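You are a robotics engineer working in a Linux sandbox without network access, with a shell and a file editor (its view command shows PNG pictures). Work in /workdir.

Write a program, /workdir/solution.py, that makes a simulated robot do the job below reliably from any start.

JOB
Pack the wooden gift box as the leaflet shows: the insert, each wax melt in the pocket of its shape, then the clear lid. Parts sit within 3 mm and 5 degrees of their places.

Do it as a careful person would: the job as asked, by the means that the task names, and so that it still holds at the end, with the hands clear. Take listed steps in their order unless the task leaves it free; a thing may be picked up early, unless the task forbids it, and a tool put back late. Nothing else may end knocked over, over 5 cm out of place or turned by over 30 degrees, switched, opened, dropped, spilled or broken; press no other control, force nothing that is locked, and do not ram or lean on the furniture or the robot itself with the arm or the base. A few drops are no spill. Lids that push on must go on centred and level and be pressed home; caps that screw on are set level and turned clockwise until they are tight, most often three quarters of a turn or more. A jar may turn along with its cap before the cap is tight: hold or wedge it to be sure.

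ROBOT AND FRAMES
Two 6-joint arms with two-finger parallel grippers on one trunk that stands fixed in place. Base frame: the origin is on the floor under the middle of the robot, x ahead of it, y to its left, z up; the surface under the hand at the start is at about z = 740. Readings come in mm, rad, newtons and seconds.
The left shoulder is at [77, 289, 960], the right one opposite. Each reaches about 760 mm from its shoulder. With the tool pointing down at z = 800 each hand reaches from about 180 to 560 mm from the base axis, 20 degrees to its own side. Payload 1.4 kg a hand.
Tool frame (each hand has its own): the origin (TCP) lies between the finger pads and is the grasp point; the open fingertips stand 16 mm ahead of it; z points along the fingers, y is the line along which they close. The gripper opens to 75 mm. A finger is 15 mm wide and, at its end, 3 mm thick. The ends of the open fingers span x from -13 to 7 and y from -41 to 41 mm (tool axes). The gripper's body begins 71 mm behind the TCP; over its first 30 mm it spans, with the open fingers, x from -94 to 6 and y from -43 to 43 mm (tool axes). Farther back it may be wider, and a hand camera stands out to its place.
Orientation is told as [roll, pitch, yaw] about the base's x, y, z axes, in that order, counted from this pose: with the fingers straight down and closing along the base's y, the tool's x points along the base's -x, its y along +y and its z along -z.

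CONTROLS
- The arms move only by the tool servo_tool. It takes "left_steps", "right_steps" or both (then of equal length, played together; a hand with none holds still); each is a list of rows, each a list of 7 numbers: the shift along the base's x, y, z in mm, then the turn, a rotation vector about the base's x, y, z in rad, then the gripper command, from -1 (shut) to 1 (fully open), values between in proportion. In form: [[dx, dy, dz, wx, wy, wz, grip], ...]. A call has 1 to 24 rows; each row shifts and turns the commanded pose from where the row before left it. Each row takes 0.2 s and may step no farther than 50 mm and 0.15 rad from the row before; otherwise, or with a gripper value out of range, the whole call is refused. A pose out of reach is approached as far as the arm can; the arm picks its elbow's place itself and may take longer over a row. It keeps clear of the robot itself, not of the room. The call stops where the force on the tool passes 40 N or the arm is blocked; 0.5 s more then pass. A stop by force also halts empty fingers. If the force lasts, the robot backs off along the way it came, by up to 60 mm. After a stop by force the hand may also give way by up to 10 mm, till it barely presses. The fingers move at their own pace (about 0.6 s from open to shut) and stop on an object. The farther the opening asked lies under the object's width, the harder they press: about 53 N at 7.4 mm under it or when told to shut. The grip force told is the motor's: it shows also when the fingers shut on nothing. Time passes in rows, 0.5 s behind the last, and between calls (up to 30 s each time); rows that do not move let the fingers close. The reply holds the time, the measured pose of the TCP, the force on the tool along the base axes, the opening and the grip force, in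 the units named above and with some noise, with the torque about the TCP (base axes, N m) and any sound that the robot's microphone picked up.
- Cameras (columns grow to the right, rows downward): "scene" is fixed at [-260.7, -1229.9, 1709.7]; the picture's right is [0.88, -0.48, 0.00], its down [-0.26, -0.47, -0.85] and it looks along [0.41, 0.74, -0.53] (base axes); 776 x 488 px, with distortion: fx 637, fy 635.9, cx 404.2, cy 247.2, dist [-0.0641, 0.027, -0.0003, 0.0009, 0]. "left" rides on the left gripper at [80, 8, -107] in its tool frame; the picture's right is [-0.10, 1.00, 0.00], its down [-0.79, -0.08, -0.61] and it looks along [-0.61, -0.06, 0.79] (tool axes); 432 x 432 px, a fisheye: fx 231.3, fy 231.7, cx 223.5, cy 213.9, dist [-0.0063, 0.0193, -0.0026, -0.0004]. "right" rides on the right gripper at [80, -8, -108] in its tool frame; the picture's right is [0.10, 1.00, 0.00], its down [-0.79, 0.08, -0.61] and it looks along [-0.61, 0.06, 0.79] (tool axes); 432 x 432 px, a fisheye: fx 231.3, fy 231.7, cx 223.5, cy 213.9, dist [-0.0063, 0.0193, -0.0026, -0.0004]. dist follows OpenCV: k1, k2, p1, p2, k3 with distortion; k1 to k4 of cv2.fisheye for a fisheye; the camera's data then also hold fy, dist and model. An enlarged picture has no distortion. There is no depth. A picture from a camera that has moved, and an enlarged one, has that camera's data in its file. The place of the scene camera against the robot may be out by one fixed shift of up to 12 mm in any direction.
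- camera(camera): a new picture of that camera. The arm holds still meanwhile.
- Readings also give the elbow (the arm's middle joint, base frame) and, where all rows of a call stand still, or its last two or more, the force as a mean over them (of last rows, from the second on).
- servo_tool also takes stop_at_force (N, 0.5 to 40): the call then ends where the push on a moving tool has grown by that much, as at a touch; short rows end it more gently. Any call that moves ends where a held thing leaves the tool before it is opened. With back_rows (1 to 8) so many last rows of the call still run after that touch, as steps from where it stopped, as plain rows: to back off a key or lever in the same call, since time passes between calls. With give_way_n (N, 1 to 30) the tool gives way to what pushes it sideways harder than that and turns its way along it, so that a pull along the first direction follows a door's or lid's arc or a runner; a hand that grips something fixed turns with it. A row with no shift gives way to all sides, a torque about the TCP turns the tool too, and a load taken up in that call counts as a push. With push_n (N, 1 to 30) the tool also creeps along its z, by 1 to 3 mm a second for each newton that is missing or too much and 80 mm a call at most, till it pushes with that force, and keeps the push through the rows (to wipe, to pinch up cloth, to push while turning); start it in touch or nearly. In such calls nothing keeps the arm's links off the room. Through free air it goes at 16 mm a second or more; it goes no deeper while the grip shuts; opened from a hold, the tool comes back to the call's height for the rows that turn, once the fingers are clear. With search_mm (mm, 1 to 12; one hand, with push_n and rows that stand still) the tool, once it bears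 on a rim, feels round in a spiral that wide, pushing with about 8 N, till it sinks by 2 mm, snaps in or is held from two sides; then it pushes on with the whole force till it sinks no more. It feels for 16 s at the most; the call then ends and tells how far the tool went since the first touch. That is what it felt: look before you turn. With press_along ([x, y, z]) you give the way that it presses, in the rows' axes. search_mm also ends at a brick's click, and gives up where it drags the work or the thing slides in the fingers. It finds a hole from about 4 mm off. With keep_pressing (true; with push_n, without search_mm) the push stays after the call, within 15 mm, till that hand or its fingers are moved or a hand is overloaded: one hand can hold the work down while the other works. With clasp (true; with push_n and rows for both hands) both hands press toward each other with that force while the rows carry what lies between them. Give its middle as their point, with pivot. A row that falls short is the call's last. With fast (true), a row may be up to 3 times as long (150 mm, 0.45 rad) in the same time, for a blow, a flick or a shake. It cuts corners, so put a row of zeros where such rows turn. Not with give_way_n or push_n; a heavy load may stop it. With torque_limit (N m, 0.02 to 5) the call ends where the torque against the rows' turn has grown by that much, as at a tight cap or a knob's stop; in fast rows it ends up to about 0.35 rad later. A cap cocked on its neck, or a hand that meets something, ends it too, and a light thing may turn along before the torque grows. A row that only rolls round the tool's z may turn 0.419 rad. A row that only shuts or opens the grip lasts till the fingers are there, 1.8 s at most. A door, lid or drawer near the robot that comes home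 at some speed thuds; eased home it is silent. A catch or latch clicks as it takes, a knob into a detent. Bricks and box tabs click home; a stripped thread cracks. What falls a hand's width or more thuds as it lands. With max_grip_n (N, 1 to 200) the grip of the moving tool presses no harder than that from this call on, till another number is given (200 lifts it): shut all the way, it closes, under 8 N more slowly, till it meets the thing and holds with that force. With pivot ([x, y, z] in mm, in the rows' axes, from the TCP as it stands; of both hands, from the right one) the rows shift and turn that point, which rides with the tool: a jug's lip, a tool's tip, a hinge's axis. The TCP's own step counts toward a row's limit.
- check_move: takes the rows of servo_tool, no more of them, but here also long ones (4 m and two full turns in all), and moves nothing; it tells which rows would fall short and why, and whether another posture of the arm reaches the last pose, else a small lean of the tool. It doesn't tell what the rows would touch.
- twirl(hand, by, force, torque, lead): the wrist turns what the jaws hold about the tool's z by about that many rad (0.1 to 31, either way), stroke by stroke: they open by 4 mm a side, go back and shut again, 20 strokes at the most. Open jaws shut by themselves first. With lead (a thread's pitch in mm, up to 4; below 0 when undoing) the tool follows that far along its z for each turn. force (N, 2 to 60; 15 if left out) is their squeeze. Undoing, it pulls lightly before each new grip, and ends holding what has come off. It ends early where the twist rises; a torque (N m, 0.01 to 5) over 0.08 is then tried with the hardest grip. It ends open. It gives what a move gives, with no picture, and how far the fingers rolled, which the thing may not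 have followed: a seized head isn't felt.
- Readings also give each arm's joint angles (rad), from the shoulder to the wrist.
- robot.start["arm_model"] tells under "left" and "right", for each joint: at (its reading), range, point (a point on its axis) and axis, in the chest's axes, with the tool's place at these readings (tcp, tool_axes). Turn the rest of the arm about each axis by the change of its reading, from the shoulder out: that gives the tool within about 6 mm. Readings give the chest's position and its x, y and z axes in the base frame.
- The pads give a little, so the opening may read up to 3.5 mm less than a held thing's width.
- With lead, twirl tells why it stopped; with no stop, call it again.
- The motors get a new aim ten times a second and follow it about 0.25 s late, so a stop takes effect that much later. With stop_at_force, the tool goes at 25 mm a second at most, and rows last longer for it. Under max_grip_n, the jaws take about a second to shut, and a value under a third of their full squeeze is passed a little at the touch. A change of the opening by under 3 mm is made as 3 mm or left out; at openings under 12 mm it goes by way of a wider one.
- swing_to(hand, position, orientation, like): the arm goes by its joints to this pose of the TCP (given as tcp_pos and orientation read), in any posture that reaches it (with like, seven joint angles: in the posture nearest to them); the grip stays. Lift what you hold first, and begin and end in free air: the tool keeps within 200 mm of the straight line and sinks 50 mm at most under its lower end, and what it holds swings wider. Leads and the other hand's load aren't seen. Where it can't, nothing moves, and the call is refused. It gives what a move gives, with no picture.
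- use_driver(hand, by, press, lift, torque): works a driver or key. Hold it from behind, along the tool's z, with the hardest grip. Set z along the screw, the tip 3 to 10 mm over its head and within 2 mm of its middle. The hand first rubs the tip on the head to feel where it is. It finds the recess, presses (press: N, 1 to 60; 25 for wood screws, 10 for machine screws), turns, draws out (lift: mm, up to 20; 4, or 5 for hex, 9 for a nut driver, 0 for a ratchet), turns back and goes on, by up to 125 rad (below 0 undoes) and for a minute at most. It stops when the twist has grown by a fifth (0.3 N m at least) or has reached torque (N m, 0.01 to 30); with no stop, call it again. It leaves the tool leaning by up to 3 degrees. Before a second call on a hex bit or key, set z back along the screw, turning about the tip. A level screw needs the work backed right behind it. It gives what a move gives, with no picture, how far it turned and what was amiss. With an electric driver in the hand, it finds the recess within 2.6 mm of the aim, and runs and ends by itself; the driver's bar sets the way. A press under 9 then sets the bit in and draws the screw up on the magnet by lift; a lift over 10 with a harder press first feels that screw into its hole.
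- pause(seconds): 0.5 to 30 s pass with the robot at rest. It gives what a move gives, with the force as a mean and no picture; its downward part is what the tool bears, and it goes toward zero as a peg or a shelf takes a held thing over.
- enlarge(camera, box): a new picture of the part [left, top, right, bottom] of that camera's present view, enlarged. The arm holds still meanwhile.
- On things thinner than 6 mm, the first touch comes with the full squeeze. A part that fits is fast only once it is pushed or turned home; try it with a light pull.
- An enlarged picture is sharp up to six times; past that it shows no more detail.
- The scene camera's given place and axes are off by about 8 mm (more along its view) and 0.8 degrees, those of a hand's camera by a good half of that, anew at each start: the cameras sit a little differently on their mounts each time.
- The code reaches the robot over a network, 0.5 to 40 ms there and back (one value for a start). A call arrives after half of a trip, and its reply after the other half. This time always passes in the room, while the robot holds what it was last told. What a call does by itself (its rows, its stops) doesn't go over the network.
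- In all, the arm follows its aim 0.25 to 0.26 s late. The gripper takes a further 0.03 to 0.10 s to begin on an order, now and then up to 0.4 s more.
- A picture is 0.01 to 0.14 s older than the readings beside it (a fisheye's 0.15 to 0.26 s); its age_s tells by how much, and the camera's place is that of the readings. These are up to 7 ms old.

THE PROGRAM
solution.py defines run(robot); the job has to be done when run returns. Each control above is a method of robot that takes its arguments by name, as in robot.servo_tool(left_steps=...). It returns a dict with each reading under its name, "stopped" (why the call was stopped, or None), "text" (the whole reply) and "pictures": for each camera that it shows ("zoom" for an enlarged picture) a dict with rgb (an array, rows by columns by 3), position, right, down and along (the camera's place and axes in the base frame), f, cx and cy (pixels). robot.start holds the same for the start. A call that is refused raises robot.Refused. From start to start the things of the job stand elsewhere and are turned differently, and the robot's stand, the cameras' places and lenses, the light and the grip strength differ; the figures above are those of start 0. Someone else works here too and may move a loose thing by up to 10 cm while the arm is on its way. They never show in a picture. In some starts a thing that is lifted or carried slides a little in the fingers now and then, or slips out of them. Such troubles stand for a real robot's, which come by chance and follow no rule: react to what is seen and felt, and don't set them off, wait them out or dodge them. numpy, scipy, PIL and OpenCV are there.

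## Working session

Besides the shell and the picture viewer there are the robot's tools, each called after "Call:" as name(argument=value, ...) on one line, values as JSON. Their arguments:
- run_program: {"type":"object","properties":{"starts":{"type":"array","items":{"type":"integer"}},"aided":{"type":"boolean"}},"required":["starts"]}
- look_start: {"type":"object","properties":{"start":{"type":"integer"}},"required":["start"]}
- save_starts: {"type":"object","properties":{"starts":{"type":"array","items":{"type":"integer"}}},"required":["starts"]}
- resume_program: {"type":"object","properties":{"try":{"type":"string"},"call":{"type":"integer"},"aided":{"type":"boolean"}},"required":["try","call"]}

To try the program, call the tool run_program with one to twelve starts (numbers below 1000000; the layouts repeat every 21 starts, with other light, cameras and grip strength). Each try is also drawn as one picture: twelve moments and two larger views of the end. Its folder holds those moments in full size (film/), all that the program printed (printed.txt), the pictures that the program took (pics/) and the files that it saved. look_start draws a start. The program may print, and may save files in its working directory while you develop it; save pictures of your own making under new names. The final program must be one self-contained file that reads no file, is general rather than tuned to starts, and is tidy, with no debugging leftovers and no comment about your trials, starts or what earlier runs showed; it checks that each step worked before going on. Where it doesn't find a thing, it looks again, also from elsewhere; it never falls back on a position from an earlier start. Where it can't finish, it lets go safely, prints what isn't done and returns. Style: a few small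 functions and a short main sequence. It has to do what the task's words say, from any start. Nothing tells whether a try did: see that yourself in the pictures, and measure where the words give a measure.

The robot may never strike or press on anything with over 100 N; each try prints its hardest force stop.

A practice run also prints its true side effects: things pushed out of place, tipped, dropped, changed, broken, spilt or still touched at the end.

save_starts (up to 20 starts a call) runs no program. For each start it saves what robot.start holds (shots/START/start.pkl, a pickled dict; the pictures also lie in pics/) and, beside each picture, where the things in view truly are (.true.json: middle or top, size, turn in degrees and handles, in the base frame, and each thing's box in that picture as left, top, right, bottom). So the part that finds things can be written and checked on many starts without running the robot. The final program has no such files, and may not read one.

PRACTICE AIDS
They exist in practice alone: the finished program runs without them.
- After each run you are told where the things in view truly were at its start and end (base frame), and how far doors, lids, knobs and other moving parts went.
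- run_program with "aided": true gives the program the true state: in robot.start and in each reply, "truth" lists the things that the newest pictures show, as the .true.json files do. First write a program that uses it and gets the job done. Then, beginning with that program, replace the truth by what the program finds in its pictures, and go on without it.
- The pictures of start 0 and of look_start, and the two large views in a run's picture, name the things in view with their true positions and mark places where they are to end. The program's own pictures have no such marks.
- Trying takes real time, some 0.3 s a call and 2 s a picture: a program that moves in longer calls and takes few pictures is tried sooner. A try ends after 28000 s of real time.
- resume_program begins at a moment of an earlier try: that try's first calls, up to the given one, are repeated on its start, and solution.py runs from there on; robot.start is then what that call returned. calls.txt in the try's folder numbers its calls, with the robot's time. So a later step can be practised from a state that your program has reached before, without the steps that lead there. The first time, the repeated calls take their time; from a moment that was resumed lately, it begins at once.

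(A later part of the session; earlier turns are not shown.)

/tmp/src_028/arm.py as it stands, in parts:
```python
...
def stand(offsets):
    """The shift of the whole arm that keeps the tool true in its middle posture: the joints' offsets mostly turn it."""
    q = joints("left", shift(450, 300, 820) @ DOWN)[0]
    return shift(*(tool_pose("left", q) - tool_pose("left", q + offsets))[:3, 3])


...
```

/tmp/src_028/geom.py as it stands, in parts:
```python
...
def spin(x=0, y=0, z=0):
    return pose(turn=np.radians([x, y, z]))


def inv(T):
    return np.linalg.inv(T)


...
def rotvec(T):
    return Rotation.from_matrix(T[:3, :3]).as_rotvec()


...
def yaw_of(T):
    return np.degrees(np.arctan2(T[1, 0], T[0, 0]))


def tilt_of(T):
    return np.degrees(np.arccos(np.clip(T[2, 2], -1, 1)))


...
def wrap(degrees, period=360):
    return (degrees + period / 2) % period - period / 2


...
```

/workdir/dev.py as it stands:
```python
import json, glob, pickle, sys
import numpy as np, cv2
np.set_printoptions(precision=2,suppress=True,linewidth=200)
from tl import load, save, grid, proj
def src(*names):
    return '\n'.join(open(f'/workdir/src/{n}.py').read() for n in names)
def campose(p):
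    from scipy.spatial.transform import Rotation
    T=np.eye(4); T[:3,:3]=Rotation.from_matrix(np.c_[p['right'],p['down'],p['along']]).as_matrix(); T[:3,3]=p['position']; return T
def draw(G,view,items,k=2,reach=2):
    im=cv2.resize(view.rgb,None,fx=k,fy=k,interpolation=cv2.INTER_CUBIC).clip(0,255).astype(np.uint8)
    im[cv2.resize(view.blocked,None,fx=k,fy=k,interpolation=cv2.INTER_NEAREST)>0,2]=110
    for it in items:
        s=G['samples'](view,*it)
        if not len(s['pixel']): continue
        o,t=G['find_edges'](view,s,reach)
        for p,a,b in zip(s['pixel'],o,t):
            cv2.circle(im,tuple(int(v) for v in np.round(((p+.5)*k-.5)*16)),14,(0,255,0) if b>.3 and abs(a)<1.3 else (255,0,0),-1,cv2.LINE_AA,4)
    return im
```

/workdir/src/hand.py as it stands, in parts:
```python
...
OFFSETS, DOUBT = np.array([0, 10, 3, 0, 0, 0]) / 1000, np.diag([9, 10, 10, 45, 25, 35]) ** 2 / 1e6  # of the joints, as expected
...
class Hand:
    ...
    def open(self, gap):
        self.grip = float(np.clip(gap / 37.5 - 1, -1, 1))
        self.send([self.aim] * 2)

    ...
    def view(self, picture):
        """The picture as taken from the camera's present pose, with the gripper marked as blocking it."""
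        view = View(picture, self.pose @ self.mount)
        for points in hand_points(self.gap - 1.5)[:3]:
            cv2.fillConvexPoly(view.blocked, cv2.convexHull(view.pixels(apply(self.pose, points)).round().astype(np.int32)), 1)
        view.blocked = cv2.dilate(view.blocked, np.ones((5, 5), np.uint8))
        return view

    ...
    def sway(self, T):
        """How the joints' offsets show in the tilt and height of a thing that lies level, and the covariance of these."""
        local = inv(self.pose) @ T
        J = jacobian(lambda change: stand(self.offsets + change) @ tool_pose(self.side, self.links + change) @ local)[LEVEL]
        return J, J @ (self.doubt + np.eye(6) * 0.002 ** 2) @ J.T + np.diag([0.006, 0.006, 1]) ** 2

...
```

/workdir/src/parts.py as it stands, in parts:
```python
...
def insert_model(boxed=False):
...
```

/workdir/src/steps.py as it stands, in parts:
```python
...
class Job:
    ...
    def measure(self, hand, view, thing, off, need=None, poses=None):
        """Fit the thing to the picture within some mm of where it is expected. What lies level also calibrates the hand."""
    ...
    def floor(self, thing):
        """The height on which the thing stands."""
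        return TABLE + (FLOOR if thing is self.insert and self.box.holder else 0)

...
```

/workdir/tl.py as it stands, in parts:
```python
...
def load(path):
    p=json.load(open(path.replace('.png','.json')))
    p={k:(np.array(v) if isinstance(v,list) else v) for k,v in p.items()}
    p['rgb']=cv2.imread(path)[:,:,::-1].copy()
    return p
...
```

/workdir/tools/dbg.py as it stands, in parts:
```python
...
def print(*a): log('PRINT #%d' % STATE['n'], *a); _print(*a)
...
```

View /workdir/v/f.png

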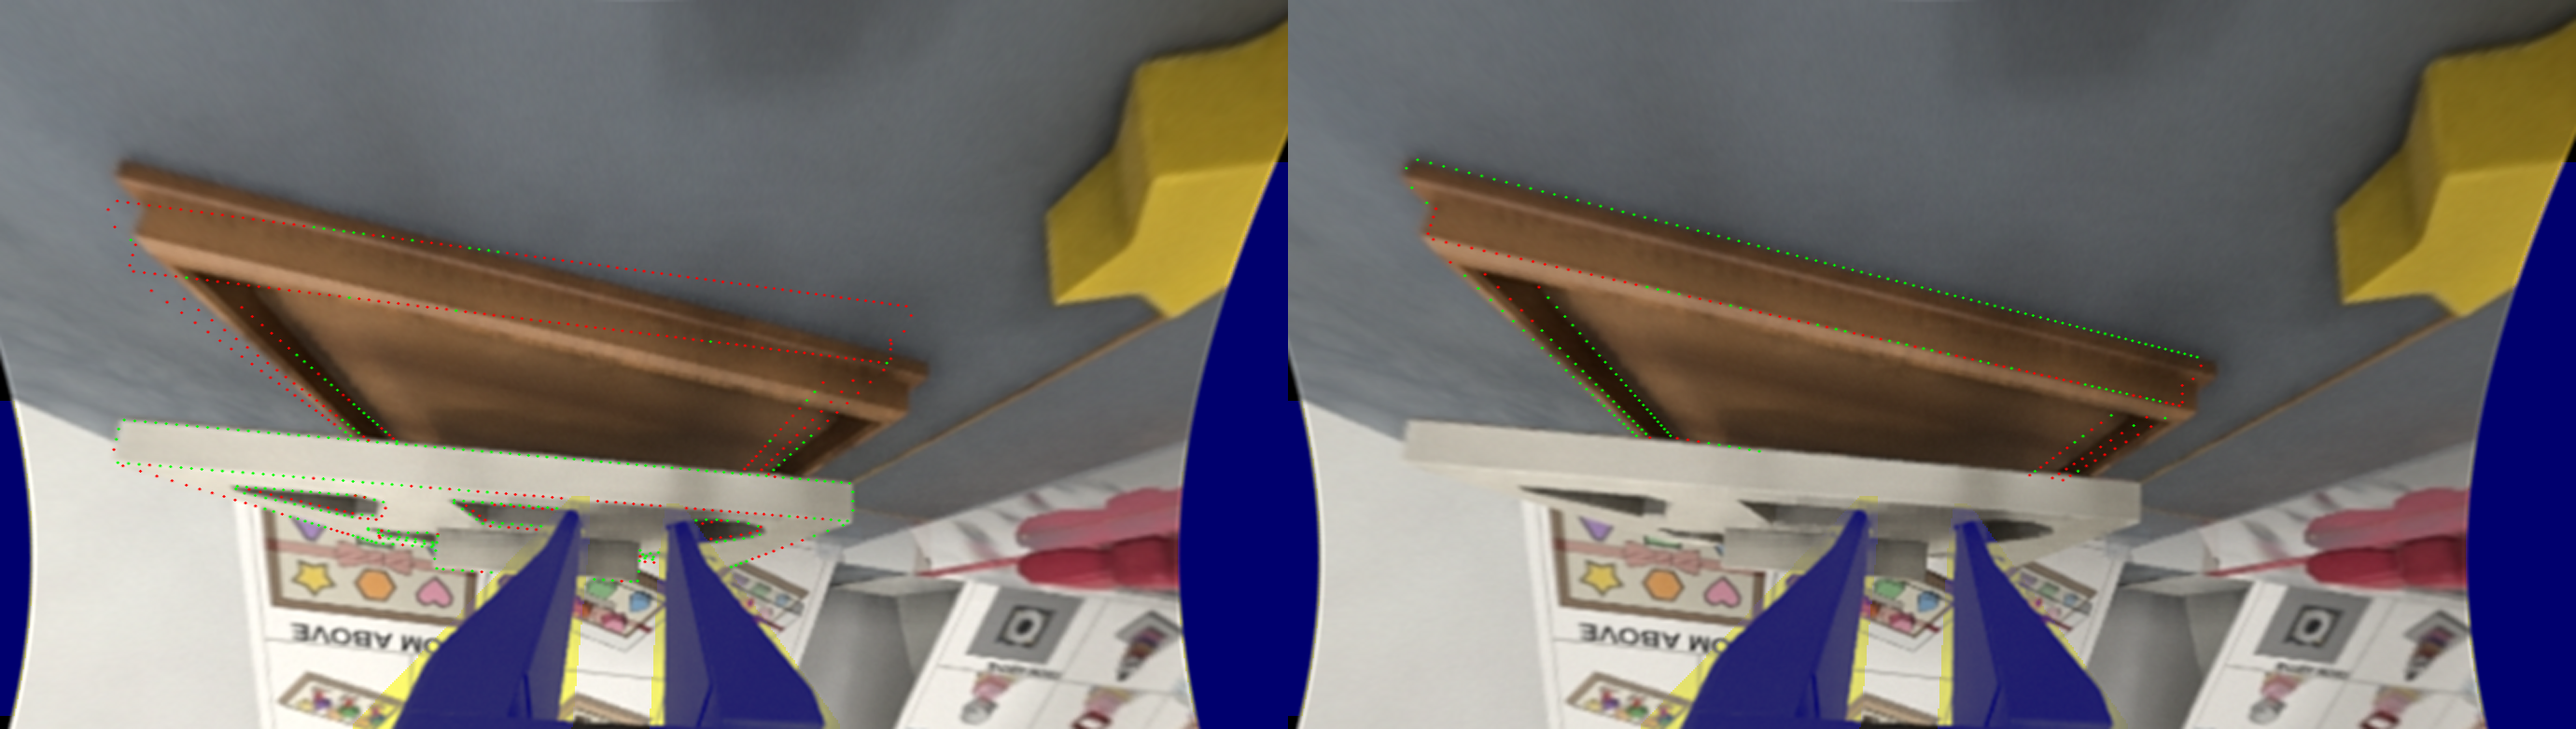

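```bash
cd /workdir && cat > tools/replay.py <<'E'
"""replay.py LIMIT RUN... : measure again where the recorded share was under LIMIT"""
import sys,glob,pickle,time,types; sys.path.insert(0,'/workdir')
from dev import *
exec(src('geom','fit','parts','things','spot','arm','hand','plan','steps'))
np.set_printoptions(precision=1,suppress=True,linewidth=200)
START=pickle.load(open('/workdir/shots/0/start.pkl','rb'))
def rebuild(r,A,i):
    job=Job(types.SimpleNamespace(start=START)); h=job.hands[r['side']=='right']
    h.motors,h.play,h.offsets,h.doubt,h.mount,h.gap=r['motors'],r['play'],r['offsets'],r['doubt'],r['mount'],r['gap']; h.stand=stand(h.offsets)
    N={t.name:t for t in job.things}; t=N[r['name']]
    for o,T in r['others']: N[o].local,N[o].lost=T,False
    t.local,t.lost=r['prior'],False
    for o,U in r['riders']: N[o].holder,N[o].local=t,U
    if 'box' in dict(r['riders']): t.model=insert_model(True)
    t.loose=r.get('loose',r['held'])
    v=h.view(dict(r['pic'],rgb=cv2.imdecode(np.frombuffer(r['pic']['png'],np.uint8),1)))
    return job,h,v,t
_locate=locate; L={}
def locate(*a): L['r']=_locate(*a); return L['r']
def truth(r):
    key={'box':'gift box','insert':'insert','lid':'ribboned lid'}.get(r['name'],r['name']+' wax')
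    return ([t for t in r['truth'] if key in t['name']] or [None])[0]
if __name__=='__main__':
  for d in sorted(sum([glob.glob(f'/workdir/runs/{a}*') for a in sys.argv[2:]],[])):
    A=pickle.load(open(d+'/rec.pkl','rb'))
    for i,r in enumerate(A):
        if 'found' not in r or r['name'] not in('box','insert') or r['held'] or max(r['found'])>float(sys.argv[1]) or len(r['args'][0])>1: continue
        t0=truth(r)
        if not t0 or np.hypot(*(np.array(t0['centre'][:2])-r['prior'][:2,3]))>35: continue
        job,h,v,t=rebuild(r,A,i); c=time.time(); job.measure(h,v,t,*r['args'][0],**r['args'][1]); f,T,_=L['r']
        print(d.split('/')[-1],r['n'],r['name'],r['args'][0],'%.2f > %.2f'%(max(r['found']),f),T[:2,3]-t0['centre'][:2],'yaw %.1f tilt %.1f'%(wrap(yaw_of(T)-t0['yaw'],180),tilt_of(T)),'sig',np.sqrt(np.diag(h.sway(T)[1]))*[57,57,1],'%.1fs'%(time.time()-c))
E
python3 tools/replay.py 0.66 027 028 030 | tee /tmp/rep0.txt
```

```text
027_start10 54 box (20,) 0.54 > 0.82 [-2.7  2.6] yaw 1.7 tilt 0.5 sig [0.6 0.9 1.4] 0.7s
027_start10 55 box (20,) 0.53 > 0.87 [-2.8  2.5] yaw 1.7 tilt 0.6 sig [0.6 0.9 1.4] 0.7s
027_start10 150 insert (20,) 0.24 > 0.82 [-0.3 -5. ] yaw -0.3 tilt 0.9 sig [0.5 0.5 1.3] 1.4s
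027_start10 151 insert (20,) 0.19 > 0.75 [-0.9 -5. ] yaw -0.3 tilt 0.9 sig [0.5 0.5 1.3] 1.3s
027_start10 152 insert (40,) 0.33 > 0.75 [-1. -5.] yaw -0.5 tilt 0.9 sig [0.5 0.5 1.3] 1.4s
027_start10 153 insert (32,) 0.17 > 0.74 [ 0.3 -5.2] yaw -0.4 tilt 1.4 sig [0.5 0.5 1.3] 1.6s
027_start10 169 insert (20,) 0.22 > 0.81 [-1.  -5.5] yaw 0.0 tilt 1.0 sig [0.5 0.5 1.3] 1.5s
027_start10 170 insert (20,) 0.20 > 0.78 [-1.4 -5.7] yaw -0.0 tilt 1.0 sig [0.5 0.5 1.3] 1.6s
027_start10 171 insert (40,) 0.39 > 0.74 [-0.6 -5.9] yaw -0.0 tilt 1.3 sig [0.5 0.5 1.3] 1.3s
027_start10 172 insert (32,) 0.19 > 0.75 [-0.3 -6. ] yaw 0.0 tilt 1.3 sig [0.5 0.5 1.3] 1.3s
027_start10 348 insert (20,) 0.14 > 0.64 [ 3.4 -3.4] yaw -0.2 tilt 0.7 sig [0.5 0.5 1.3] 1.1s
027_start10 349 insert (20,) 0.20 > 0.67 [ 1.5 -1.6] yaw -1.0 tilt 0.4 sig [0.5 0.5 1.3] 1.0s
027_start10 350 insert (40,) 0.32 > 0.65 [ 2.  -1.6] yaw -0.9 tilt 0.5 sig [0.5 0.5 1.3] 1.3s
027_start10 351 insert (32,) 0.23 > 0.64 [ 2.4 -1.3] yaw -1.0 tilt 0.6 sig [0.5 0.5 1.3] 1.3s
027_start10 367 insert (20,) 0.19 > 0.66 [ 2.5 -2.8] yaw -0.6 tilt 0.6 sig [0.5 0.6 1.3] 1.4s
027_start10 368 insert (20,) 0.20 > 0.67 [ 1.6 -1.2] yaw -1.0 tilt 0.5 sig [0.5 0.5 1.4] 1.2s
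027_start10 369 insert (40,) 0.31 > 0.65 [ 2.5 -0.8] yaw -0.9 tilt 0.7 sig [0.5 0.5 1.4] 1.3s
027_start10 370 insert (32,) 0.18 > 0.62 [ 3.2 -0.4] yaw -0.5 tilt 0.9 sig [0.5 0.5 1.4] 1.2s
027_start10 581 insert (20,) 0.11 > 0.48 [ 0.5 -4.6] yaw 0.0 tilt 0.8 sig [1.2 1.2 2.7] 1.4s
027_start10 582 insert (20,) 0.09 > 0.44 [-0.9 -2.5] yaw -0.1 tilt 0.6 sig [1.2 1.2 2.7] 1.3s
027_start10 583 insert (40,) 0.63 > 0.44 [-0.9 -2.6] yaw -0.2 tilt 0.6 sig [1.2 1.2 2.7] 1.4s
027_start10 587 insert (5,) 0.19 > 0.12 [21.2 -0.4] yaw -1.6 tilt 0.1 sig [0.6 0.5 1.4] 0.2s
027_start10 588 insert (8,) 0.18 > 0.14 [21.6  0. ] yaw -0.4 tilt 0.0 sig [0.6 0.5 1.4] 0.4s
027_start10 589 insert (16,) 0.17 > 0.13 [42.2  7.5] yaw -1.9 tilt 0.0 sig [0.6 0.5 1.4] 0.8s
027_start10 590 insert (32,) 0.17 > 0.20 [ -6.7 -18. ] yaw -2.1 tilt 0.1 sig [0.6 0.5 1.4] 0.9s
027_start10 644 insert (20,) 0.07 > 0.46 [ 1.9 -6.6] yaw -1.5 tilt 1.2 sig [1.1 1.  2.4] 1.4s
027_start10 645 insert (20,) 0.08 > 0.46 [ 0.7 -6. ] yaw -1.2 tilt 1.3 sig [1.1 1.  2.4] 1.4s
027_start10 646 insert (40,) 0.22 > 0.48 [ 0.6 -5.6] yaw -1.4 tilt 1.3 sig [1.1 1.  2.4] 1.5s
027_start10 647 insert (32,) 0.11 > 0.47 [ 0.8 -5.6] yaw -1.0 tilt 1.1 sig [1.1 1.  2.4] 1.5s
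027_start10 698 insert (20,) 0.11 > 0.43 [ 1.  -7.5] yaw -1.2 tilt 1.7 sig [1.1 1.1 2.4] 1.4s
027_start10 699 insert (20,) 0.08 > 0.45 [ 1.4 -7.3] yaw -1.1 tilt 1.5 sig [1.1 1.1 2.4] 1.3s
027_start10 700 insert (40,) 0.11 > 0.47 [ 1.1 -7.1] yaw -1.2 tilt 1.6 sig [1.1 1.1 2.4] 1.5s
027_start10 701 insert (32,) 0.13 > 0.45 [ 1. -7.] yaw -1.2 tilt 1.7 sig [1.1 1.1 2.4] 1.5s
027_start10 751 insert (20,) 0.09 > 0.49 [ 0.2 -8.3] yaw -1.0 tilt 1.6 sig [1.1 1.2 2.5] 1.6s
027_start10 752 insert (20,) 0.08 > 0.52 [ 0.3 -8.1] yaw -0.8 tilt 1.5 sig [1.1 1.2 2.5] 1.6s
027_start10 753 insert (40,) 0.26 > 0.52 [ 0.4 -8.4] yaw -0.7 tilt 1.6 sig [1.1 1.2 2.5] 1.8s
027_start10 754 insert (32,) 0.07 > 0.51 [ 0.5 -8.3] yaw -0.7 tilt 1.6 sig [1.1 1.2 2.5] 1.5s
027_start6 57 box (20,) 0.51 > 0.74 [3.7 1.6] yaw -0.1 tilt 0.4 sig [0.5 0.7 1.7] 0.8s
027_start6 58 box (20,) 0.52 > 0.59 [3.5 0.3] yaw 0.7 tilt 0.8 sig [0.6 1.  1.8] 0.7s
027_start6 100 insert (4,) 0.44 > 0.18 [ 6.9 -6.2] yaw 0.5 tilt 0.1 sig [0.5 0.4 1.5] 0.2s
027_start6 354 insert (14,) 0.59 > 0.61 [ 2. -3.] yaw -1.1 tilt 0.5 sig [0.4 0.5 1.5] 1.7s
027_start6 355 insert (28,) 0.63 > 0.66 [ 2.5 -2.9] yaw -1.2 tilt 0.5 sig [0.4 0.5 1.5] 1.7s
027_start6 362 insert (14,) 0.59 > 0.61 [ 1.7 -0.6] yaw -0.8 tilt 0.1 sig [0.4 0.5 1.5] 1.6s
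027_start6 363 insert (28,) 0.63 > 0.65 [ 1.8 -0.9] yaw -1.0 tilt 0.1 sig [0.4 0.5 1.5] 1.3s
027_start8 73 insert (4,) 0.47 > 0.60 [11.8 -7.1] yaw 0.5 tilt 0.4 sig [0.5 0.5 1.6] 0.4s
027_start8 537 insert (14,) 0.29 > 0.33 [-8.9 -1.7] yaw 2.9 tilt 2.3 sig [1.3 1.3 3.8] 1.4s
027_start8 597 insert (4,) 0.66 > 0.20 [-16.5   2.1] yaw 0.9 tilt 0.1 sig [0.5 0.4 1.5] 0.3s
027_start8 599 insert (4,) 0.64 > 0.20 [-16.4  -0.5] yaw 0.4 tilt 0.1 sig [0.5 0.4 1.5] 0.2s
027_start8 609 insert (14,) 0.62 > 0.66 [6.9 2.1] yaw 0.9 tilt 0.2 sig [0.5 0.5 1.6] 1.6s
027_start8 617 insert (14,) 0.64 > 0.68 [5.4 0.4] yaw -0.3 tilt 0.3 sig [0.4 0.4 1.6] 1.6s
028_start10 270 insert (20,) 0.48 > 0.48 [-12.3   2.8] yaw 6.1 tilt 0.9 sig [0.8 0.5 1.8] 1.4s
028_start10 271 insert (20,) 0.38 > 0.38 [-19.2   1.6] yaw 4.6 tilt 0.8 sig [0.8 0.6 1.8] 0.9s
028_start10 272 insert (40,) 0.33 > 0.33 [-18.3   0.2] yaw 2.6 tilt 0.7 sig [0.8 0.6 1.8] 1.1s
028_start10 273 insert (32,) 0.35 > 0.35 [-17.8  -0.4] yaw 2.7 tilt 0.9 sig [0.8 0.6 1.8] 1.2s
028_start10 411 insert (20,) 0.15 > 0.15 [ 16.2 -16.7] yaw -0.5 tilt 0.1 sig [0.8 0.7 2. ] 1.0s
028_start10 565 insert (20,) 0.41 > 0.41 [-0.5 -6.4] yaw -0.9 tilt 0.2 sig [1.6 1.1 3.2] 1.4s
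028_start10 566 insert (20,) 0.50 > 0.50 [-1.1 -0.8] yaw -0.9 tilt 0.5 sig [1.6 1.1 3.3] 1.6s
028_start10 576 insert (4,) 0.64 > 0.64 [-5.3  3.6] yaw -0.8 tilt 0.4 sig [0.5 0.4 1.2] 0.7s
028_start10 581 insert (4,) 0.64 > 0.64 [-3.4  5.2] yaw -0.5 tilt 0.2 sig [0.5 0.4 1.2] 0.6s
028_start10 583 insert (4,) 0.64 > 0.64 [-4.1  4.9] yaw -0.5 tilt 0.2 sig [0.5 0.4 1.2] 0.6s
028_start10 588 insert (4,) 0.64 > 0.64 [-3.1  5.6] yaw -0.5 tilt 0.0 sig [0.5 0.4 1.2] 0.6s
028_start10 590 insert (4,) 0.66 > 0.66 [-4.1  4.9] yaw -0.5 tilt 0.2 sig [0.5 0.4 1.2] 0.6s
028_start10 592 insert (4,) 0.66 > 0.66 [-3.7  5.9] yaw -0.5 tilt 0.1 sig [0.5 0.4 1.2] 0.6s
028_start10 600 insert (4,) 0.63 > 0.63 [-3.2  4.9] yaw -0.5 tilt 0.0 sig [0.5 0.4 1.2] 0.6s
028_start10 608 insert (4,) 0.64 > 0.64 [-0.4  6.6] yaw -0.6 tilt 0.2 sig [0.5 0.4 1.2] 0.6s
028_start10 665 insert (5,) 0.64 > 0.64 [-3.5  5.7] yaw 0.0 tilt 0.1 sig [0.5 0.4 1.2] 0.6s
028_start10 669 insert (4,) 0.64 > 0.64 [-2.2  6.7] yaw 0.2 tilt 0.2 sig [0.5 0.4 1.2] 0.5s
028_start10 673 insert (4,) 0.64 > 0.64 [-3.9  5.2] yaw -0.8 tilt 0.2 sig [0.5 0.4 1.2] 0.5s
028_start10 677 insert (4,) 0.62 > 0.62 [-3.3  6.3] yaw -0.5 tilt 0.1 sig [0.5 0.4 1.2] 0.6s
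028_start10 679 insert (4,) 0.63 > 0.63 [-3.5  4.5] yaw -0.6 tilt 0.2 sig [0.5 0.4 1.2] 0.6s
028_start10 681 insert (4,) 0.65 > 0.65 [-2.8  5.5] yaw -0.5 tilt 0.2 sig [0.5 0.4 1.2] 0.5s
028_start10 683 insert (4,) 0.63 > 0.63 [-3.5  5.3] yaw -0.5 tilt 0.2 sig [0.5 0.4 1.2] 0.6s
028_start10 685 insert (4,) 0.63 > 0.63 [-4.4  6.7] yaw -0.4 tilt 0.1 sig [0.5 0.4 1.2] 0.6s
028_start10 689 insert (4,) 0.65 > 0.65 [-3.6  6.5] yaw -0.3 tilt 0.2 sig [0.5 0.4 1.2] 0.6s
028_start10 694 insert (4,) 0.66 > 0.66 [-3.4  5.8] yaw -0.3 tilt 0.1 sig [0.5 0.4 1.2] 0.6s
028_start10 696 insert (4,) 0.65 > 0.65 [-3.5  6.6] yaw -0.3 tilt 0.1 sig [0.5 0.4 1.2] 0.5s
028_start10 698 insert (4,) 0.65 > 0.65 [-2.6  6.2] yaw -0.4 tilt 0.1 sig [0.5 0.4 1.2] 0.6s
028_start10 702 insert (4,) 0.61 > 0.61 [-1.8  6.6] yaw -0.3 tilt 0.2 sig [0.5 0.4 1.2] 0.5s
028_start10 707 insert (4,) 0.62 > 0.62 [-2.5  5.7] yaw -0.2 tilt 0.1 sig [0.5 0.4 1.2] 0.5s
028_start10 709 insert (4,) 0.65 > 0.65 [-2.3  5.8] yaw -0.2 tilt 0.1 sig [0.5 0.4 1.2] 0.6s
028_start10 711 insert (4,) 0.65 > 0.65 [-2.8  5.4] yaw -0.1 tilt 0.2 sig [0.5 0.4 1.2] 0.6s
028_start10 713 insert (4,) 0.65 > 0.65 [-3.2  5.6] yaw -0.0 tilt 0.2 sig [0.5 0.4 1.2] 0.6s
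028_start10 718 insert (4,) 0.61 > 0.61 [-0.6  8. ] yaw 0.1 tilt 0.3 sig [0.5 0.4 1.2] 0.5s
028_start10 722 insert (4,) 0.65 > 0.65 [-2.4  6.3] yaw 0.1 tilt 0.2 sig [0.5 0.4 1.2] 0.6s
028_start10 741 insert (20,) 0.29 > 0.29 [-21.2 -10.8] yaw 1.3 tilt 0.2 sig [0.8 0.6 1.5] 0.9s
028_start10 746 insert (4,) 0.65 > 0.65 [0.2 5.2] yaw -0.1 tilt 0.2 sig [0.5 0.4 1.2] 0.6s
028_start10 748 insert (4,) 0.60 > 0.60 [-4.   2.6] yaw -0.3 tilt 0.3 sig [0.5 0.4 1.2] 0.5s
028_start10 749 insert (8,) 0.61 > 0.61 [-4.2  2.5] yaw -0.2 tilt 0.4 sig [0.5 0.4 1.2] 0.7s
028_start10 751 insert (4,) 0.64 > 0.64 [-0.7  5.9] yaw 0.0 tilt 0.1 sig [0.5 0.4 1.2] 0.5s
028_start10 759 insert (4,) 0.64 > 0.64 [-1.   6.4] yaw 0.1 tilt 0.2 sig [0.5 0.4 1.2] 0.6s
028_start10 765 insert (4,) 0.64 > 0.64 [-2.3  5.9] yaw 0.1 tilt 0.0 sig [0.5 0.4 1.2] 0.6s
028_start10 768 insert (4,) 0.64 > 0.64 [-2.4  6.5] yaw 0.1 tilt 0.2 sig [0.5 0.4 1.2] 0.5s
028_start10 772 insert (4,) 0.65 > 0.65 [-2.9  6.5] yaw 0.1 tilt 0.0 sig [0.5 0.4 1.2] 0.6s
028_start10 777 insert (4,) 0.65 > 0.65 [-3.1  6. ] yaw 0.4 tilt 0.0 sig [0.5 0.4 1.2] 0.5s
028_start10 781 insert (4,) 0.64 > 0.64 [-1.5  9.2] yaw 0.2 tilt 0.4 sig [0.5 0.4 1.2] 0.5s
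028_start10 785 insert (4,) 0.64 > 0.64 [-2.1  6.7] yaw 0.1 tilt 0.0 sig [0.5 0.4 1.2] 0.5s
028_start10 787 insert (4,) 0.65 > 0.65 [-2.9  6.6] yaw 0.2 tilt 0.1 sig [0.5 0.4 1.2] 0.5s
028_start10 789 insert (4,) 0.65 > 0.65 [-2.4  5.8] yaw 0.1 tilt 0.0 sig [0.5 0.4 1.2] 0.5s
028_start10 791 insert (4,) 0.64 > 0.64 [-2.7  5.8] yaw 0.2 tilt 0.1 sig [0.5 0.4 1.2] 0.5s
028_start10 793 insert (4,) 0.59 > 0.59 [-2.4  6.5] yaw 0.3 tilt 0.1 sig [0.5 0.4 1.2] 0.5s
028_start10 794 insert (8,) 0.65 > 0.65 [-2.6  6.4] yaw 0.3 tilt 0.1 sig [0.5 0.4 1.2] 0.7s
028_start10 796 insert (4,) 0.65 > 0.65 [-2.5  5.4] yaw 0.2 tilt 0.1 sig [0.5 0.4 1.2] 0.5s
028_start10 800 insert (4,) 0.66 > 0.66 [-3.   6.1] yaw 0.3 tilt 0.0 sig [0.5 0.4 1.2] 0.5s
028_start10 803 insert (4,) 0.64 > 0.64 [-2.2  8.3] yaw 0.4 tilt 0.2 sig [0.5 0.4 1.2] 0.5s
028_start10 805 insert (4,) 0.64 > 0.64 [-1.9  6.4] yaw 0.3 tilt 0.1 sig [0.5 0.4 1.2] 0.5s
028_start10 807 insert (4,) 0.65 > 0.65 [-2.5  6.2] yaw 0.4 tilt 0.1 sig [0.5 0.4 1.2] 0.5s
028_start10 809 insert (4,) 0.60 > 0.60 [-1.9  5.7] yaw 0.3 tilt 0.0 sig [0.5 0.4 1.2] 0.5s
028_start10 810 insert (8,) 0.65 > 0.65 [-2.   5.7] yaw 0.3 tilt 0.1 sig [0.5 0.4 1.2] 0.7s
028_start10 877 insert (5,) 0.66 > 0.66 [-1.3  6. ] yaw 0.7 tilt 0.3 sig [0.5 0.5 1.2] 0.5s
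028_start10 881 insert (4,) 0.58 > 0.58 [-2.1  4.7] yaw 0.5 tilt 0.0 sig [0.5 0.4 1.2] 0.5s
028_start10 882 insert (8,) 0.57 > 0.57 [-2.2  4.7] yaw 0.5 tilt 0.1 sig [0.5 0.4 1.2] 0.6s
028_start10 883 insert (16,) 0.63 > 0.63 [-2.7  4.6] yaw 0.3 tilt 0.3 sig [0.5 0.4 1.2] 1.3s
028_start10 885 insert (4,) 0.58 > 0.58 [-2.4  4. ] yaw 0.7 tilt 0.2 sig [0.5 0.4 1.2] 0.5s
028_start10 886 insert (8,) 0.60 > 0.60 [-2.4  3.9] yaw 0.6 tilt 0.1 sig [0.5 0.4 1.2] 0.6s
028_start10 887 insert (16,) 0.66 > 0.66 [-2.6  3.7] yaw 0.6 tilt 0.1 sig [0.5 0.4 1.2] 1.3s
028_start10 889 insert (4,) 0.65 > 0.65 [-2.1  3.9] yaw 0.6 tilt 0.2 sig [0.5 0.4 1.2] 0.5s
028_start10 891 insert (4,) 0.60 > 0.60 [-2.6  4. ] yaw 0.6 tilt 0.2 sig [0.5 0.4 1.2] 0.5s
028_start10 892 insert (8,) 0.63 > 0.63 [-2.5  4. ] yaw 0.6 tilt 0.2 sig [0.5 0.4 1.2] 0.7s
028_start10 894 insert (4,) 0.59 > 0.59 [-2.2  4.9] yaw 0.4 tilt 0.1 sig [0.5 0.4 1.2] 0.5s
028_start10 895 insert (8,) 0.56 > 0.56 [-2.2  5. ] yaw 0.4 tilt 0.1 sig [0.5 0.4 1.2] 0.7s
028_start10 896 insert (16,) 0.64 > 0.64 [-2.5  4.9] yaw 0.3 tilt 0.2 sig [0.5 0.4 1.2] 1.3s
028_start10 898 insert (4,) 0.61 > 0.61 [-2.3  4.3] yaw 0.4 tilt 0.2 sig [0.5 0.4 1.2] 0.5s
028_start10 900 insert (4,) 0.59 > 0.59 [-2.4  4.6] yaw 0.5 tilt 0.1 sig [0.5 0.4 1.2] 0.5s
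028_start10 901 insert (8,) 0.61 > 0.61 [-2.5  4.3] yaw 0.4 tilt 0.1 sig [0.5 0.4 1.2] 0.6s
028_start10 903 insert (4,) 0.65 > 0.65 [-2.5  4.4] yaw 0.5 tilt 0.2 sig [0.5 0.4 1.2] 0.5s
028_start10 905 insert (4,) 0.61 > 0.61 [-3.1  4.6] yaw 0.6 tilt 0.2 sig [0.5 0.4 1.2] 0.5s
028_start10 908 insert (4,) 0.58 > 0.58 [-1.8  6.4] yaw 0.7 tilt 0.1 sig [0.5 0.4 1.2] 0.5s
028_start10 909 insert (8,) 0.61 > 0.61 [-1.8  6.3] yaw 0.7 tilt 0.1 sig [0.5 0.4 1.2] 0.7s
028_start10 911 insert (4,) 0.62 > 0.62 [-2.1  5.3] yaw 0.7 tilt 0.1 sig [0.5 0.4 1.2] 0.5s
028_start10 913 insert (4,) 0.65 > 0.65 [-2.3  5.5] yaw 0.8 tilt 0.0 sig [0.5 0.4 1.2] 0.5s
028_start10 917 insert (4,) 0.63 > 0.63 [-0.7  6.2] yaw 1.2 tilt 0.2 sig [0.5 0.4 1.2] 0.5s
028_start10 919 insert (4,) 0.63 > 0.63 [-3.6  3.5] yaw 0.7 tilt 0.1 sig [0.5 0.4 1.2] 0.5s
028_start10 921 insert (4,) 0.63 > 0.63 [-0.9  6. ] yaw 1.2 tilt 0.1 sig [0.5 0.4 1.2] 0.5s
028_start10 924 insert (4,) 0.61 > 0.61 [-2.2  5.7] yaw 1.0 tilt 0.2 sig [0.5 0.4 1.2] 0.5s
028_start10 926 insert (4,) 0.64 > 0.64 [-2.1  5.4] yaw 1.0 tilt 0.2 sig [0.5 0.4 1.2] 0.5s
028_start10 928 insert (4,) 0.59 > 0.59 [-1.9  6.3] yaw 1.1 tilt 0.0 sig [0.5 0.4 1.2] 0.5s
028_start10 929 insert (8,) 0.61 > 0.61 [-2.   6.2] yaw 1.0 tilt 0.1 sig [0.5 0.4 1.2] 0.6s
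028_start10 931 insert (4,) 0.61 > 0.61 [-1.7  4.1] yaw 1.4 tilt 0.3 sig [0.5 0.4 1.2] 0.4s
028_start10 935 insert (4,) 0.61 > 0.61 [-0.6  7.6] yaw 1.2 tilt 0.2 sig [0.5 0.4 1.2] 0.4s
028_start10 940 insert (4,) 0.63 > 0.63 [-1.5  6.6] yaw 1.5 tilt 0.0 sig [0.5 0.4 1.2] 0.4s
028_start10 942 insert (4,) 0.60 > 0.60 [-1.   4.6] yaw 1.5 tilt 0.2 sig [0.5 0.4 1.2] 0.4s
028_start10 943 insert (8,) 0.60 > 0.60 [-1.1  4.5] yaw 1.5 tilt 0.2 sig [0.5 0.4 1.2] 0.6s
028_start10 944 insert (16,) 0.64 > 0.64 [-1.5  4.6] yaw 1.4 tilt 0.3 sig [0.5 0.4 1.2] 1.4s
028_start10 946 insert (4,) 0.62 > 0.62 [-3.   3.7] yaw 1.2 tilt 0.1 sig [0.5 0.4 1.2] 0.5s
028_start10 948 insert (4,) 0.62 > 0.62 [-1.8  5.1] yaw 1.4 tilt 0.2 sig [0.5 0.4 1.2] 0.5s
028_start10 954 insert (4,) 0.66 > 0.66 [-2.9  4.6] yaw 1.2 tilt 0.2 sig [0.5 0.4 1.2] 0.5s
028_start10 956 insert (4,) 0.62 > 0.62 [-1.6  6.2] yaw 1.3 tilt 0.1 sig [0.5 0.4 1.2] 0.5s
028_start10 958 insert (4,) 0.65 > 0.65 [-1.3  6. ] yaw 1.4 tilt 0.1 sig [0.5 0.4 1.2] 0.5s
028_start12 408 insert (20,) 0.57 > 0.56 [ 1.4 -3. ] yaw -1.5 tilt 1.0 sig [0.5 0.5 1.4] 1.4s
028_start12 409 insert (20,) 0.58 > 0.58 [ 1.5 -3. ] yaw -1.5 tilt 0.9 sig [0.5 0.5 1.4] 1.4s
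028_start12 410 insert (40,) 0.56 > 0.56 [ 1.4 -2.9] yaw -1.5 tilt 0.9 sig [0.5 0.5 1.4] 1.4s
028_start12 411 insert (32,) 0.57 > 0.57 [ 1.4 -2.8] yaw -1.5 tilt 0.9 sig [0.5 0.5 1.4] 1.4s
028_start12 432 insert (20,) 0.63 > 0.64 [ 1.7 -3. ] yaw -1.4 tilt 1.0 sig [0.5 0.5 1.4] 1.3s
028_start12 577 insert (5,) 0.62 > 0.62 [2.7 0.8] yaw 0.4 tilt 0.2 sig [0.5 0.4 1.2] 0.5s
028_start12 582 insert (4,) 0.61 > 0.61 [3.3 1.7] yaw 0.5 tilt 0.1 sig [0.5 0.4 1.1] 0.5s
028_start12 584 insert (4,) 0.63 > 0.63 [2.6 1.3] yaw 0.3 tilt 0.1 sig [0.5 0.4 1.1] 0.5s
028_start12 587 insert (4,) 0.65 > 0.63 [0.7 1.1] yaw 0.3 tilt 0.3 sig [0.5 0.4 1.1] 0.5s
028_start12 641 insert (4,) 0.63 > 0.63 [2.1 2.3] yaw 0.4 tilt 0.2 sig [0.5 0.5 1.1] 0.4s
028_start12 643 insert (4,) 0.62 > 0.62 [1.3 1.6] yaw 0.4 tilt 0.1 sig [0.5 0.5 1.1] 0.4s
028_start12 648 insert (4,) 0.62 > 0.62 [2.  1.7] yaw 0.3 tilt 0.1 sig [0.5 0.5 1.1] 0.4s
028_start12 650 insert (4,) 0.61 > 0.61 [1.8 1.5] yaw 0.3 tilt 0.1 sig [0.5 0.5 1.1] 0.4s
028_start12 652 insert (4,) 0.60 > 0.60 [1.3 0.4] yaw 0.3 tilt 0.1 sig [0.5 0.5 1.1] 0.4s
028_start12 654 insert (4,) 0.63 > 0.63 [0.9 0.3] yaw 0.3 tilt 0.1 sig [0.5 0.5 1.1] 0.4s
028_start12 656 insert (4,) 0.61 > 0.61 [0.8 1. ] yaw 0.4 tilt 0.1 sig [0.5 0.5 1.1] 0.4s
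028_start12 659 insert (4,) 0.62 > 0.62 [0.6 1.1] yaw 0.4 tilt 0.0 sig [0.5 0.5 1.1] 0.4s
028_start12 686 insert (4,) 0.66 > 0.66 [2.3 1.1] yaw 0.7 tilt 0.1 sig [0.5 0.5 1.1] 0.4s
028_start12 744 insert (4,) 0.65 > 0.65 [3.  1.2] yaw 0.0 tilt 0.1 sig [0.5 0.5 1.1] 0.4s
028_start12 747 insert (4,) 0.64 > 0.64 [1.7 1.1] yaw 0.3 tilt 0.0 sig [0.5 0.5 1.1] 0.4s
028_start12 753 insert (4,) 0.62 > 0.62 [3.2 2.3] yaw -0.1 tilt 0.2 sig [0.5 0.5 1.1] 0.4s
028_start12 759 insert (4,) 0.65 > 0.65 [ 1.4 -0.2] yaw 0.2 tilt 0.1 sig [0.5 0.5 1.1] 0.4s
028_start12 761 insert (4,) 0.63 > 0.63 [2.3 0.8] yaw -0.1 tilt 0.1 sig [0.5 0.5 1.1] 0.4s
028_start12 767 insert (4,) 0.63 > 0.63 [ 1.5 -0.4] yaw 0.1 tilt 0.2 sig [0.5 0.5 1.1] 0.4s
028_start12 771 insert (4,) 0.61 > 0.61 [3.7 1.1] yaw 0.1 tilt 0.2 sig [0.5 0.5 1.1] 0.4s
028_start12 774 insert (4,) 0.65 > 0.65 [4.  1.7] yaw -0.2 tilt 0.2 sig [0.5 0.5 1.1] 0.4s
028_start12 776 insert (4,) 0.65 > 0.65 [2.2 0.5] yaw -0.1 tilt 0.0 sig [0.5 0.5 1.1] 0.4s
028_start12 778 insert (4,) 0.66 > 0.66 [2.4 0.7] yaw -0.1 tilt 0.0 sig [0.5 0.5 1.1] 0.4s
028_start13 92 box (4,) 0.45 > 0.45 [-4.7  8.4] yaw -0.3 tilt 0.0 sig [0.6 0.6 1.4] 0.3s
028_start14 83 box (20,) 0.52 > 0.52 [2.1 9.7] yaw -5.8 tilt 0.7 sig [0.7 1.4 2.6] 0.5s
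028_start14 84 box (20,) 0.58 > 0.58 [1.  8.9] yaw -5.2 tilt 1.0 sig [0.5 0.7 1.5] 0.6s
028_start14 85 box (40,) 0.55 > 0.55 [1.5 8.1] yaw -5.2 tilt 1.0 sig [0.5 0.7 1.5] 0.7s
028_start14 86 box (32,) 0.60 > 0.60 [1.3 6.9] yaw -4.8 tilt 1.4 sig [0.5 0.7 1.5] 0.6s
028_start14 105 box (20,) 0.56 > 0.56 [2.2 6.1] yaw -5.1 tilt 0.8 sig [0.5 0.7 1.6] 0.6s
028_start14 106 box (20,) 0.59 > 0.59 [1.7 6.5] yaw -5.3 tilt 0.5 sig [0.5 0.7 1.6] 0.6s
028_start14 107 box (40,) 0.55 > 0.55 [2.2 5.8] yaw -5.8 tilt 0.2 sig [0.5 0.7 1.6] 0.7s
028_start14 108 box (32,) 0.57 > 0.57 [1.9 6.1] yaw -5.7 tilt 0.2 sig [0.5 0.7 1.6] 0.6s
028_start14 161 box (20,) 0.62 > 0.62 [3.3 8.6] yaw -5.7 tilt 1.8 sig [0.5 0.6 1.5] 0.6s
028_start14 172 insert (8,) 0.31 > 0.31 [4.7 1.5] yaw 2.3 tilt 0.5 sig [0.5 0.9 1.6] 0.3s
028_start14 173 insert (16,) 0.53 > 0.53 [-2.5  5.8] yaw -5.8 tilt 1.8 sig [0.5 0.6 1.3] 0.6s
028_start14 174 insert (32,) 0.50 > 0.50 [-2.8  5.8] yaw -6.8 tilt 1.5 sig [0.5 0.9 1.6] 0.7s
028_start14 597 insert (4,) 0.65 > 0.65 [1.3 0.5] yaw 1.2 tilt 0.1 sig [0.5 0.4 1.2] 0.4s
028_start15 542 insert (4,) 0.34 > 0.34 [-0.7 -6.5] yaw -0.4 tilt 0.1 sig [0.5 0.4 1.4] 0.2s
028_start15 543 insert (8,) 0.42 > 0.42 [ 4.4 -5.4] yaw 0.9 tilt 0.4 sig [0.5 0.4 1.4] 0.6s
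028_start15 561 insert (14,) 0.57 > 0.61 [-0.2  9.5] yaw 1.1 tilt 0.4 sig [0.4 0.5 1.5] 1.5s
028_start15 562 insert (28,) 0.62 > 0.65 [-0.3  8.9] yaw 1.0 tilt 0.2 sig [0.5 0.5 1.5] 1.2s
028_start15 572 insert (14,) 0.60 > 0.64 [-1.1  7.6] yaw 0.9 tilt 0.4 sig [0.4 0.5 1.4] 1.3s
028_start5 479 insert (14,) 0.61 > 0.63 [1.8 2.9] yaw 0.6 tilt 0.5 sig [0.4 0.5 1.5] 1.3s
028_start5 485 insert (14,) 0.60 > 0.60 [0.7 0.3] yaw 0.2 tilt 0.3 sig [0.4 0.4 1.6] 1.4s
030_start22 197 insert (20,) 0.66 > 0.66 [-3.8  5.4] yaw 2.2 tilt 0.6 sig [0.5 0.5 1.2] 1.3s
030_start22 295 insert (20,) 0.66 > 0.66 [2.2 4.5] yaw 1.6 tilt 0.7 sig [0.5 0.5 1.2] 1.2s
030_start23 53 box (20,) 0.42 > 0.42 [12.3  5.2] yaw -4.0 tilt 0.2 sig [0.7 1.2 2.8] 0.5s
030_start23 54 box (20,) 0.56 > 0.56 [7.8 6.1] yaw -5.2 tilt 0.9 sig [0.5 0.8 1.7] 0.5s
030_start25 302 insert (4,) 0.50 > 0.50 [1.3 6.7] yaw -1.0 tilt 0.2 sig [0.4 0.4 1.3] 0.6s
030_start26 520 insert (14,) 0.63 > 0.63 [-0.4 -8.1] yaw -0.4 tilt 0.7 sig [0.4 0.5 1.5] 1.3s
030_start26 529 insert (14,) 0.65 > 0.65 [-0.5 -4.2] yaw 0.1 tilt 0.3 sig [0.4 0.4 1.5] 1.3s
030_start31 491 insert (20,) 0.19 > 0.19 [  9.5 -15.3] yaw -1.5 tilt 0.4 sig [0.8 0.7 2.1] 0.8s
030_start33 376 insert (20,) 0.66 > 0.66 [-0.2  6.4] yaw -0.5 tilt 0.5 sig [0.5 0.5 1.3] 1.3s
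```

```bash
cd /workdir && cat > /tmp/q.py <<'E'
import sys; sys.path.insert(0,'/workdir/tools')
from replay import *
for run,ns in (('030_start23',(53,54)),('028_start14',(83,105,161,173))):
    A=pickle.load(open(f'/workdir/runs/{run}/rec.pkl','rb'))
    for i,r in enumerate(A):
        if r['n'] in ns and 'found' in r and not r['held']:
          for k in (1,9,36):
            job,h,v,t=rebuild(r,A,i); h.doubt=h.doubt*k; job.measure(h,v,t,*r['args'][0],**r['args'][1]); f,T,_=L['r']; t0=truth(r)
            print(run,r['n'],k,'%.2f'%f,T[:3,3]-[*t0['centre'][:2],740],np.degrees(rotvec(T@spin(z=-t0['yaw']))),r['motors'].round(2),r['offsets']*1000)
E
python3 /tmp/q.py; grep SURVEY runs/030_start23/log.txt runs/028_start14/log.txt | cut -c1-40,80-200; python3 - <<'E'
import pickle,numpy as np
np.set_printoptions(precision=0,suppress=True,linewidth=200)
for run in('030_start23','028_start14'):
    A=[r for r in pickle.load(open(f'/workdir/runs/{run}/rec.pkl','rb')) if r.get('side')=='right']
    print(run,[(r['n'],(r['offsets']*1000).round().astype(int).tolist()) for r in A[::max(1,len(A)//8)]])
E
```

```text
030_start23 53 1 0.42 [12.3  5.2  0.2] [ 0.2 -0.1 -4. ] [ 0.8  1.2  0.8  0.6 -0.4  0.5] [ -0.    5.3   2.1 -46.9 -50.7  40.7]
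030_start23 53 9 0.61 [7.1 5.3 3.3] [ 2.4 -0.9 -3.6] [ 0.8  1.2  0.8  0.6 -0.4  0.5] [ -0.    5.3   2.1 -46.9 -50.7  40.7]
030_start23 53 36 0.84 [4.8 7.6 6.1] [ 2.9 -1.4 -2.9] [ 0.8  1.2  0.8  0.6 -0.4  0.5] [ -0.    5.3   2.1 -46.9 -50.7  40.7]
030_start23 54 1 0.56 [7.8 6.1 2. ] [ 0.9 -0.3 -5.2] [ 0.8  1.2  0.8  0.6 -0.4  0.5] [ -0.    5.3   2.1 -46.9 -50.7  40.7]
030_start23 54 9 0.80 [4.9 8.3 5.7] [ 2.3 -1.1 -3.5] [ 0.8  1.2  0.8  0.6 -0.4  0.5] [ -0.    5.3   2.1 -46.9 -50.7  40.7]
030_start23 54 36 0.80 [4.9 8.3 5.6] [ 2.3 -1.2 -3.5] [ 0.8  1.2  0.8  0.6 -0.4  0.5] [ -0.    5.3   2.1 -46.9 -50.7  40.7]
028_start14 83 1 0.52 [2.1 9.7 1.2] [ 0.6 -0.2 -5.8] [ 0.8  1.2  0.7  0.7 -0.6  0.6] [  0.   -7.    1.6 -58.6  29.5  40.8]
028_start14 83 9 0.89 [-3.5 13.1  8.8] [ 3.9 -2.3 -2.2] [ 0.8  1.2  0.7  0.7 -0.6  0.6] [  0.   -7.    1.6 -58.6  29.5  40.8]
028_start14 83 36 0.89 [-3.5 13.1  8.9] [ 4.  -2.4 -2.1] [ 0.8  1.2  0.7  0.7 -0.6  0.6] [  0.   -7.    1.6 -58.6  29.5  40.8]
028_start14 105 1 0.56 [2.2 6.1 0.1] [ 0.8 -0.1 -5.1] [ 0.8  1.3  0.6  0.7 -0.6  0.6] [  0.   -7.    1.6 -58.6  29.5  40.8]
028_start14 105 9 0.84 [-3.6 11.3  7.9] [ 3.6 -2.3 -1.9] [ 0.8  1.3  0.6  0.7 -0.6  0.6] [  0.   -7.    1.6 -58.6  29.5  40.8]
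028_start14 105 36 0.85 [-3.6 11.3  8. ] [ 3.7 -2.4 -1.8] [ 0.8  1.3  0.6  0.7 -0.6  0.6] [  0.   -7.    1.6 -58.6  29.5  40.8]
028_start14 161 1 0.62 [3.3 8.6 1.6] [ 1.7 -0.4 -5.7] [ 0.8  1.3  0.6  0.7 -0.6  0.6] [ -0.   -8.6   4.4 -70.2  30.5  56.4]
028_start14 161 9 0.90 [-3.4 15.1 10.8] [ 4.6 -2.8 -2.6] [ 0.8  1.3  0.6  0.7 -0.6  0.6] [ -0.   -8.6   4.4 -70.2  30.5  56.4]
028_start14 161 36 0.94 [-3.4 14.5 11.1] [ 5.  -3.  -2.2] [ 0.8  1.3  0.6  0.7 -0.6  0.6] [ -0.   -8.6   4.4 -70.2  30.5  56.4]
028_start14 173 1 0.53 [-2.5  5.8 -1.6] [ 0.9 -1.6 -5.8] [ 0.6  1.2  0.7  1.3 -0.9  1.6] [ -0.  -12.1   8.7 -56.   29.7  34.5]
028_start14 173 9 0.75 [-0.3  5.9 -1.5] [ 1.5 -3.6 -1.1] [ 0.6  1.2  0.7  1.3 -0.9  1.6] [ -0.  -12.1   8.7 -56.   29.7  34.5]
028_start14 173 36 0.74 [-0.3  5.9 -1.5] [ 1.5 -3.6 -1.1] [ 0.6  1.2  0.7  1.3 -0.9  1.6] [ -0.  -12.1   8.7 -56.   29.7  34.5]
runs/030_start23/log.txt:SURVEY #16 loste'] left [ 0.  17.8 -0.3 34.9  1.8 14.9]
runs/030_start23/log.txt:SURVEY #22 lost]
runs/030_start23/log.txt:SURVEY #131 los ]
runs/028_start14/log.txt:SURVEY #18 lost2.3 -39.   46.3  24. ]
runs/028_start14/log.txt:SURVEY #22 lost  18.9]
runs/028_start14/log.txt:SURVEY #97 lost  24.3]
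runs/028_start14/log.txt:SURVEY #119 los1  24.6]
runs/028_start14/log.txt:SURVEY #180 los.8  25.8]
030_start23 [(30, [0, 10, 3, 0, 0, 0]), (33, [0, 6, 1, -46, -44, 25]), (39, [0, 6, 1, -37, -47, 30]), (43, [0, 6, 2, -42, -49, 36]), (46, [0, 5, 2, -47, -51, 41]), (53, [0, 5, 2, -47, -51, 41]), (53, [0, 5, 2, -47, -51, 41]), (54, [0, 5, 2, -47, -51, 41]), (59, [0, 8, 5, -42, -49, 29]), (64, [0, 8, 5, -42, -49, 29])]
028_start14 [(30, [0, 10, 3, 0, 0, 0]), (53, [0, -3, 0, -43, 32, 19]), (72, [0, -6, 1, -57, 30, 38]), (85, [0, -7, 2, -59, 29, 41]), (107, [0, -7, 2, -59, 29, 41]), (143, [0, -7, 3, -62, 31, 49]), (161, [0, -9, 4, -70, 30, 56]), (180, [0, -12, 9, -56, 30, 35]), (329, [0, -5, 17, -33, 22, 29])]
```

```bash
cd /workdir && cat > tools/flexdata.py <<'E'
import sys; sys.path.insert(0,'/workdir/tools')
from replay import *
out=[]
for d in sorted(sum([glob.glob(f'/workdir/runs/{a}*') for a in sys.argv[2:]],[])):
    A=pickle.load(open(d+'/rec.pkl','rb')); last=None
    for i,r in enumerate(A):
        if 'found' not in r or r['name'] not in('box','insert','lid') or r['held'] or max(r['found'])<0.5: continue
        t0=truth(r)
        if not t0 or t0['tilt']>0.5 or (r['name']=='box' and A[i-1]['name']=='insert' and not A[i-1].get('held')): continue
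        if last is not None and last['side']==r['side'] and np.abs(last['motors']-r['motors']).max()<0.04: continue
        job,h,v,t=rebuild(r,A,i); h.doubt=DOUBT*2; t.loose=False
        if t0['foot_top_z'][0] not in(740,746) or abs(job.floor(t)-t0['foot_top_z'][0])>1: continue
        cam=v.camera.copy()
        if r['ok']: t.local=cam@inv(r['after'])@r['pose']
        job.measure(h,v,t,4 if r['ok'] else 20,need=2); f,T,left=L['r']
        if f<0.72: continue
        last=r; load=[q for q in A[max(0,i-3):i] if q.get('held') and q['gap']<r['gap']+1 and q['gap']>r['gap']-1 and np.abs(q['motors']-r['motors']).max()<0.005]
        out.append(dict(run=d.split('/')[-1],n=r['n'],side=r['side'],q=r['motors']-r['play'],rel=r['mount']@inv(cam)@T,left=left,floor=job.floor(t),name=r['name'],f=f,truth=t0,
                        load=(load[-1]['name'],(inv(load[-1]['hand'])@load[-1]['pose'])[:3,3]) if load else None))
pickle.dump(out,open(sys.argv[1],'wb')); print(len(out))
E
(python3 tools/flexdata.py /tmp/fx1.pkl 028 027 & python3 tools/flexdata.py /tmp/fx2.pkl 030; wait)
```

```text
270
468
```

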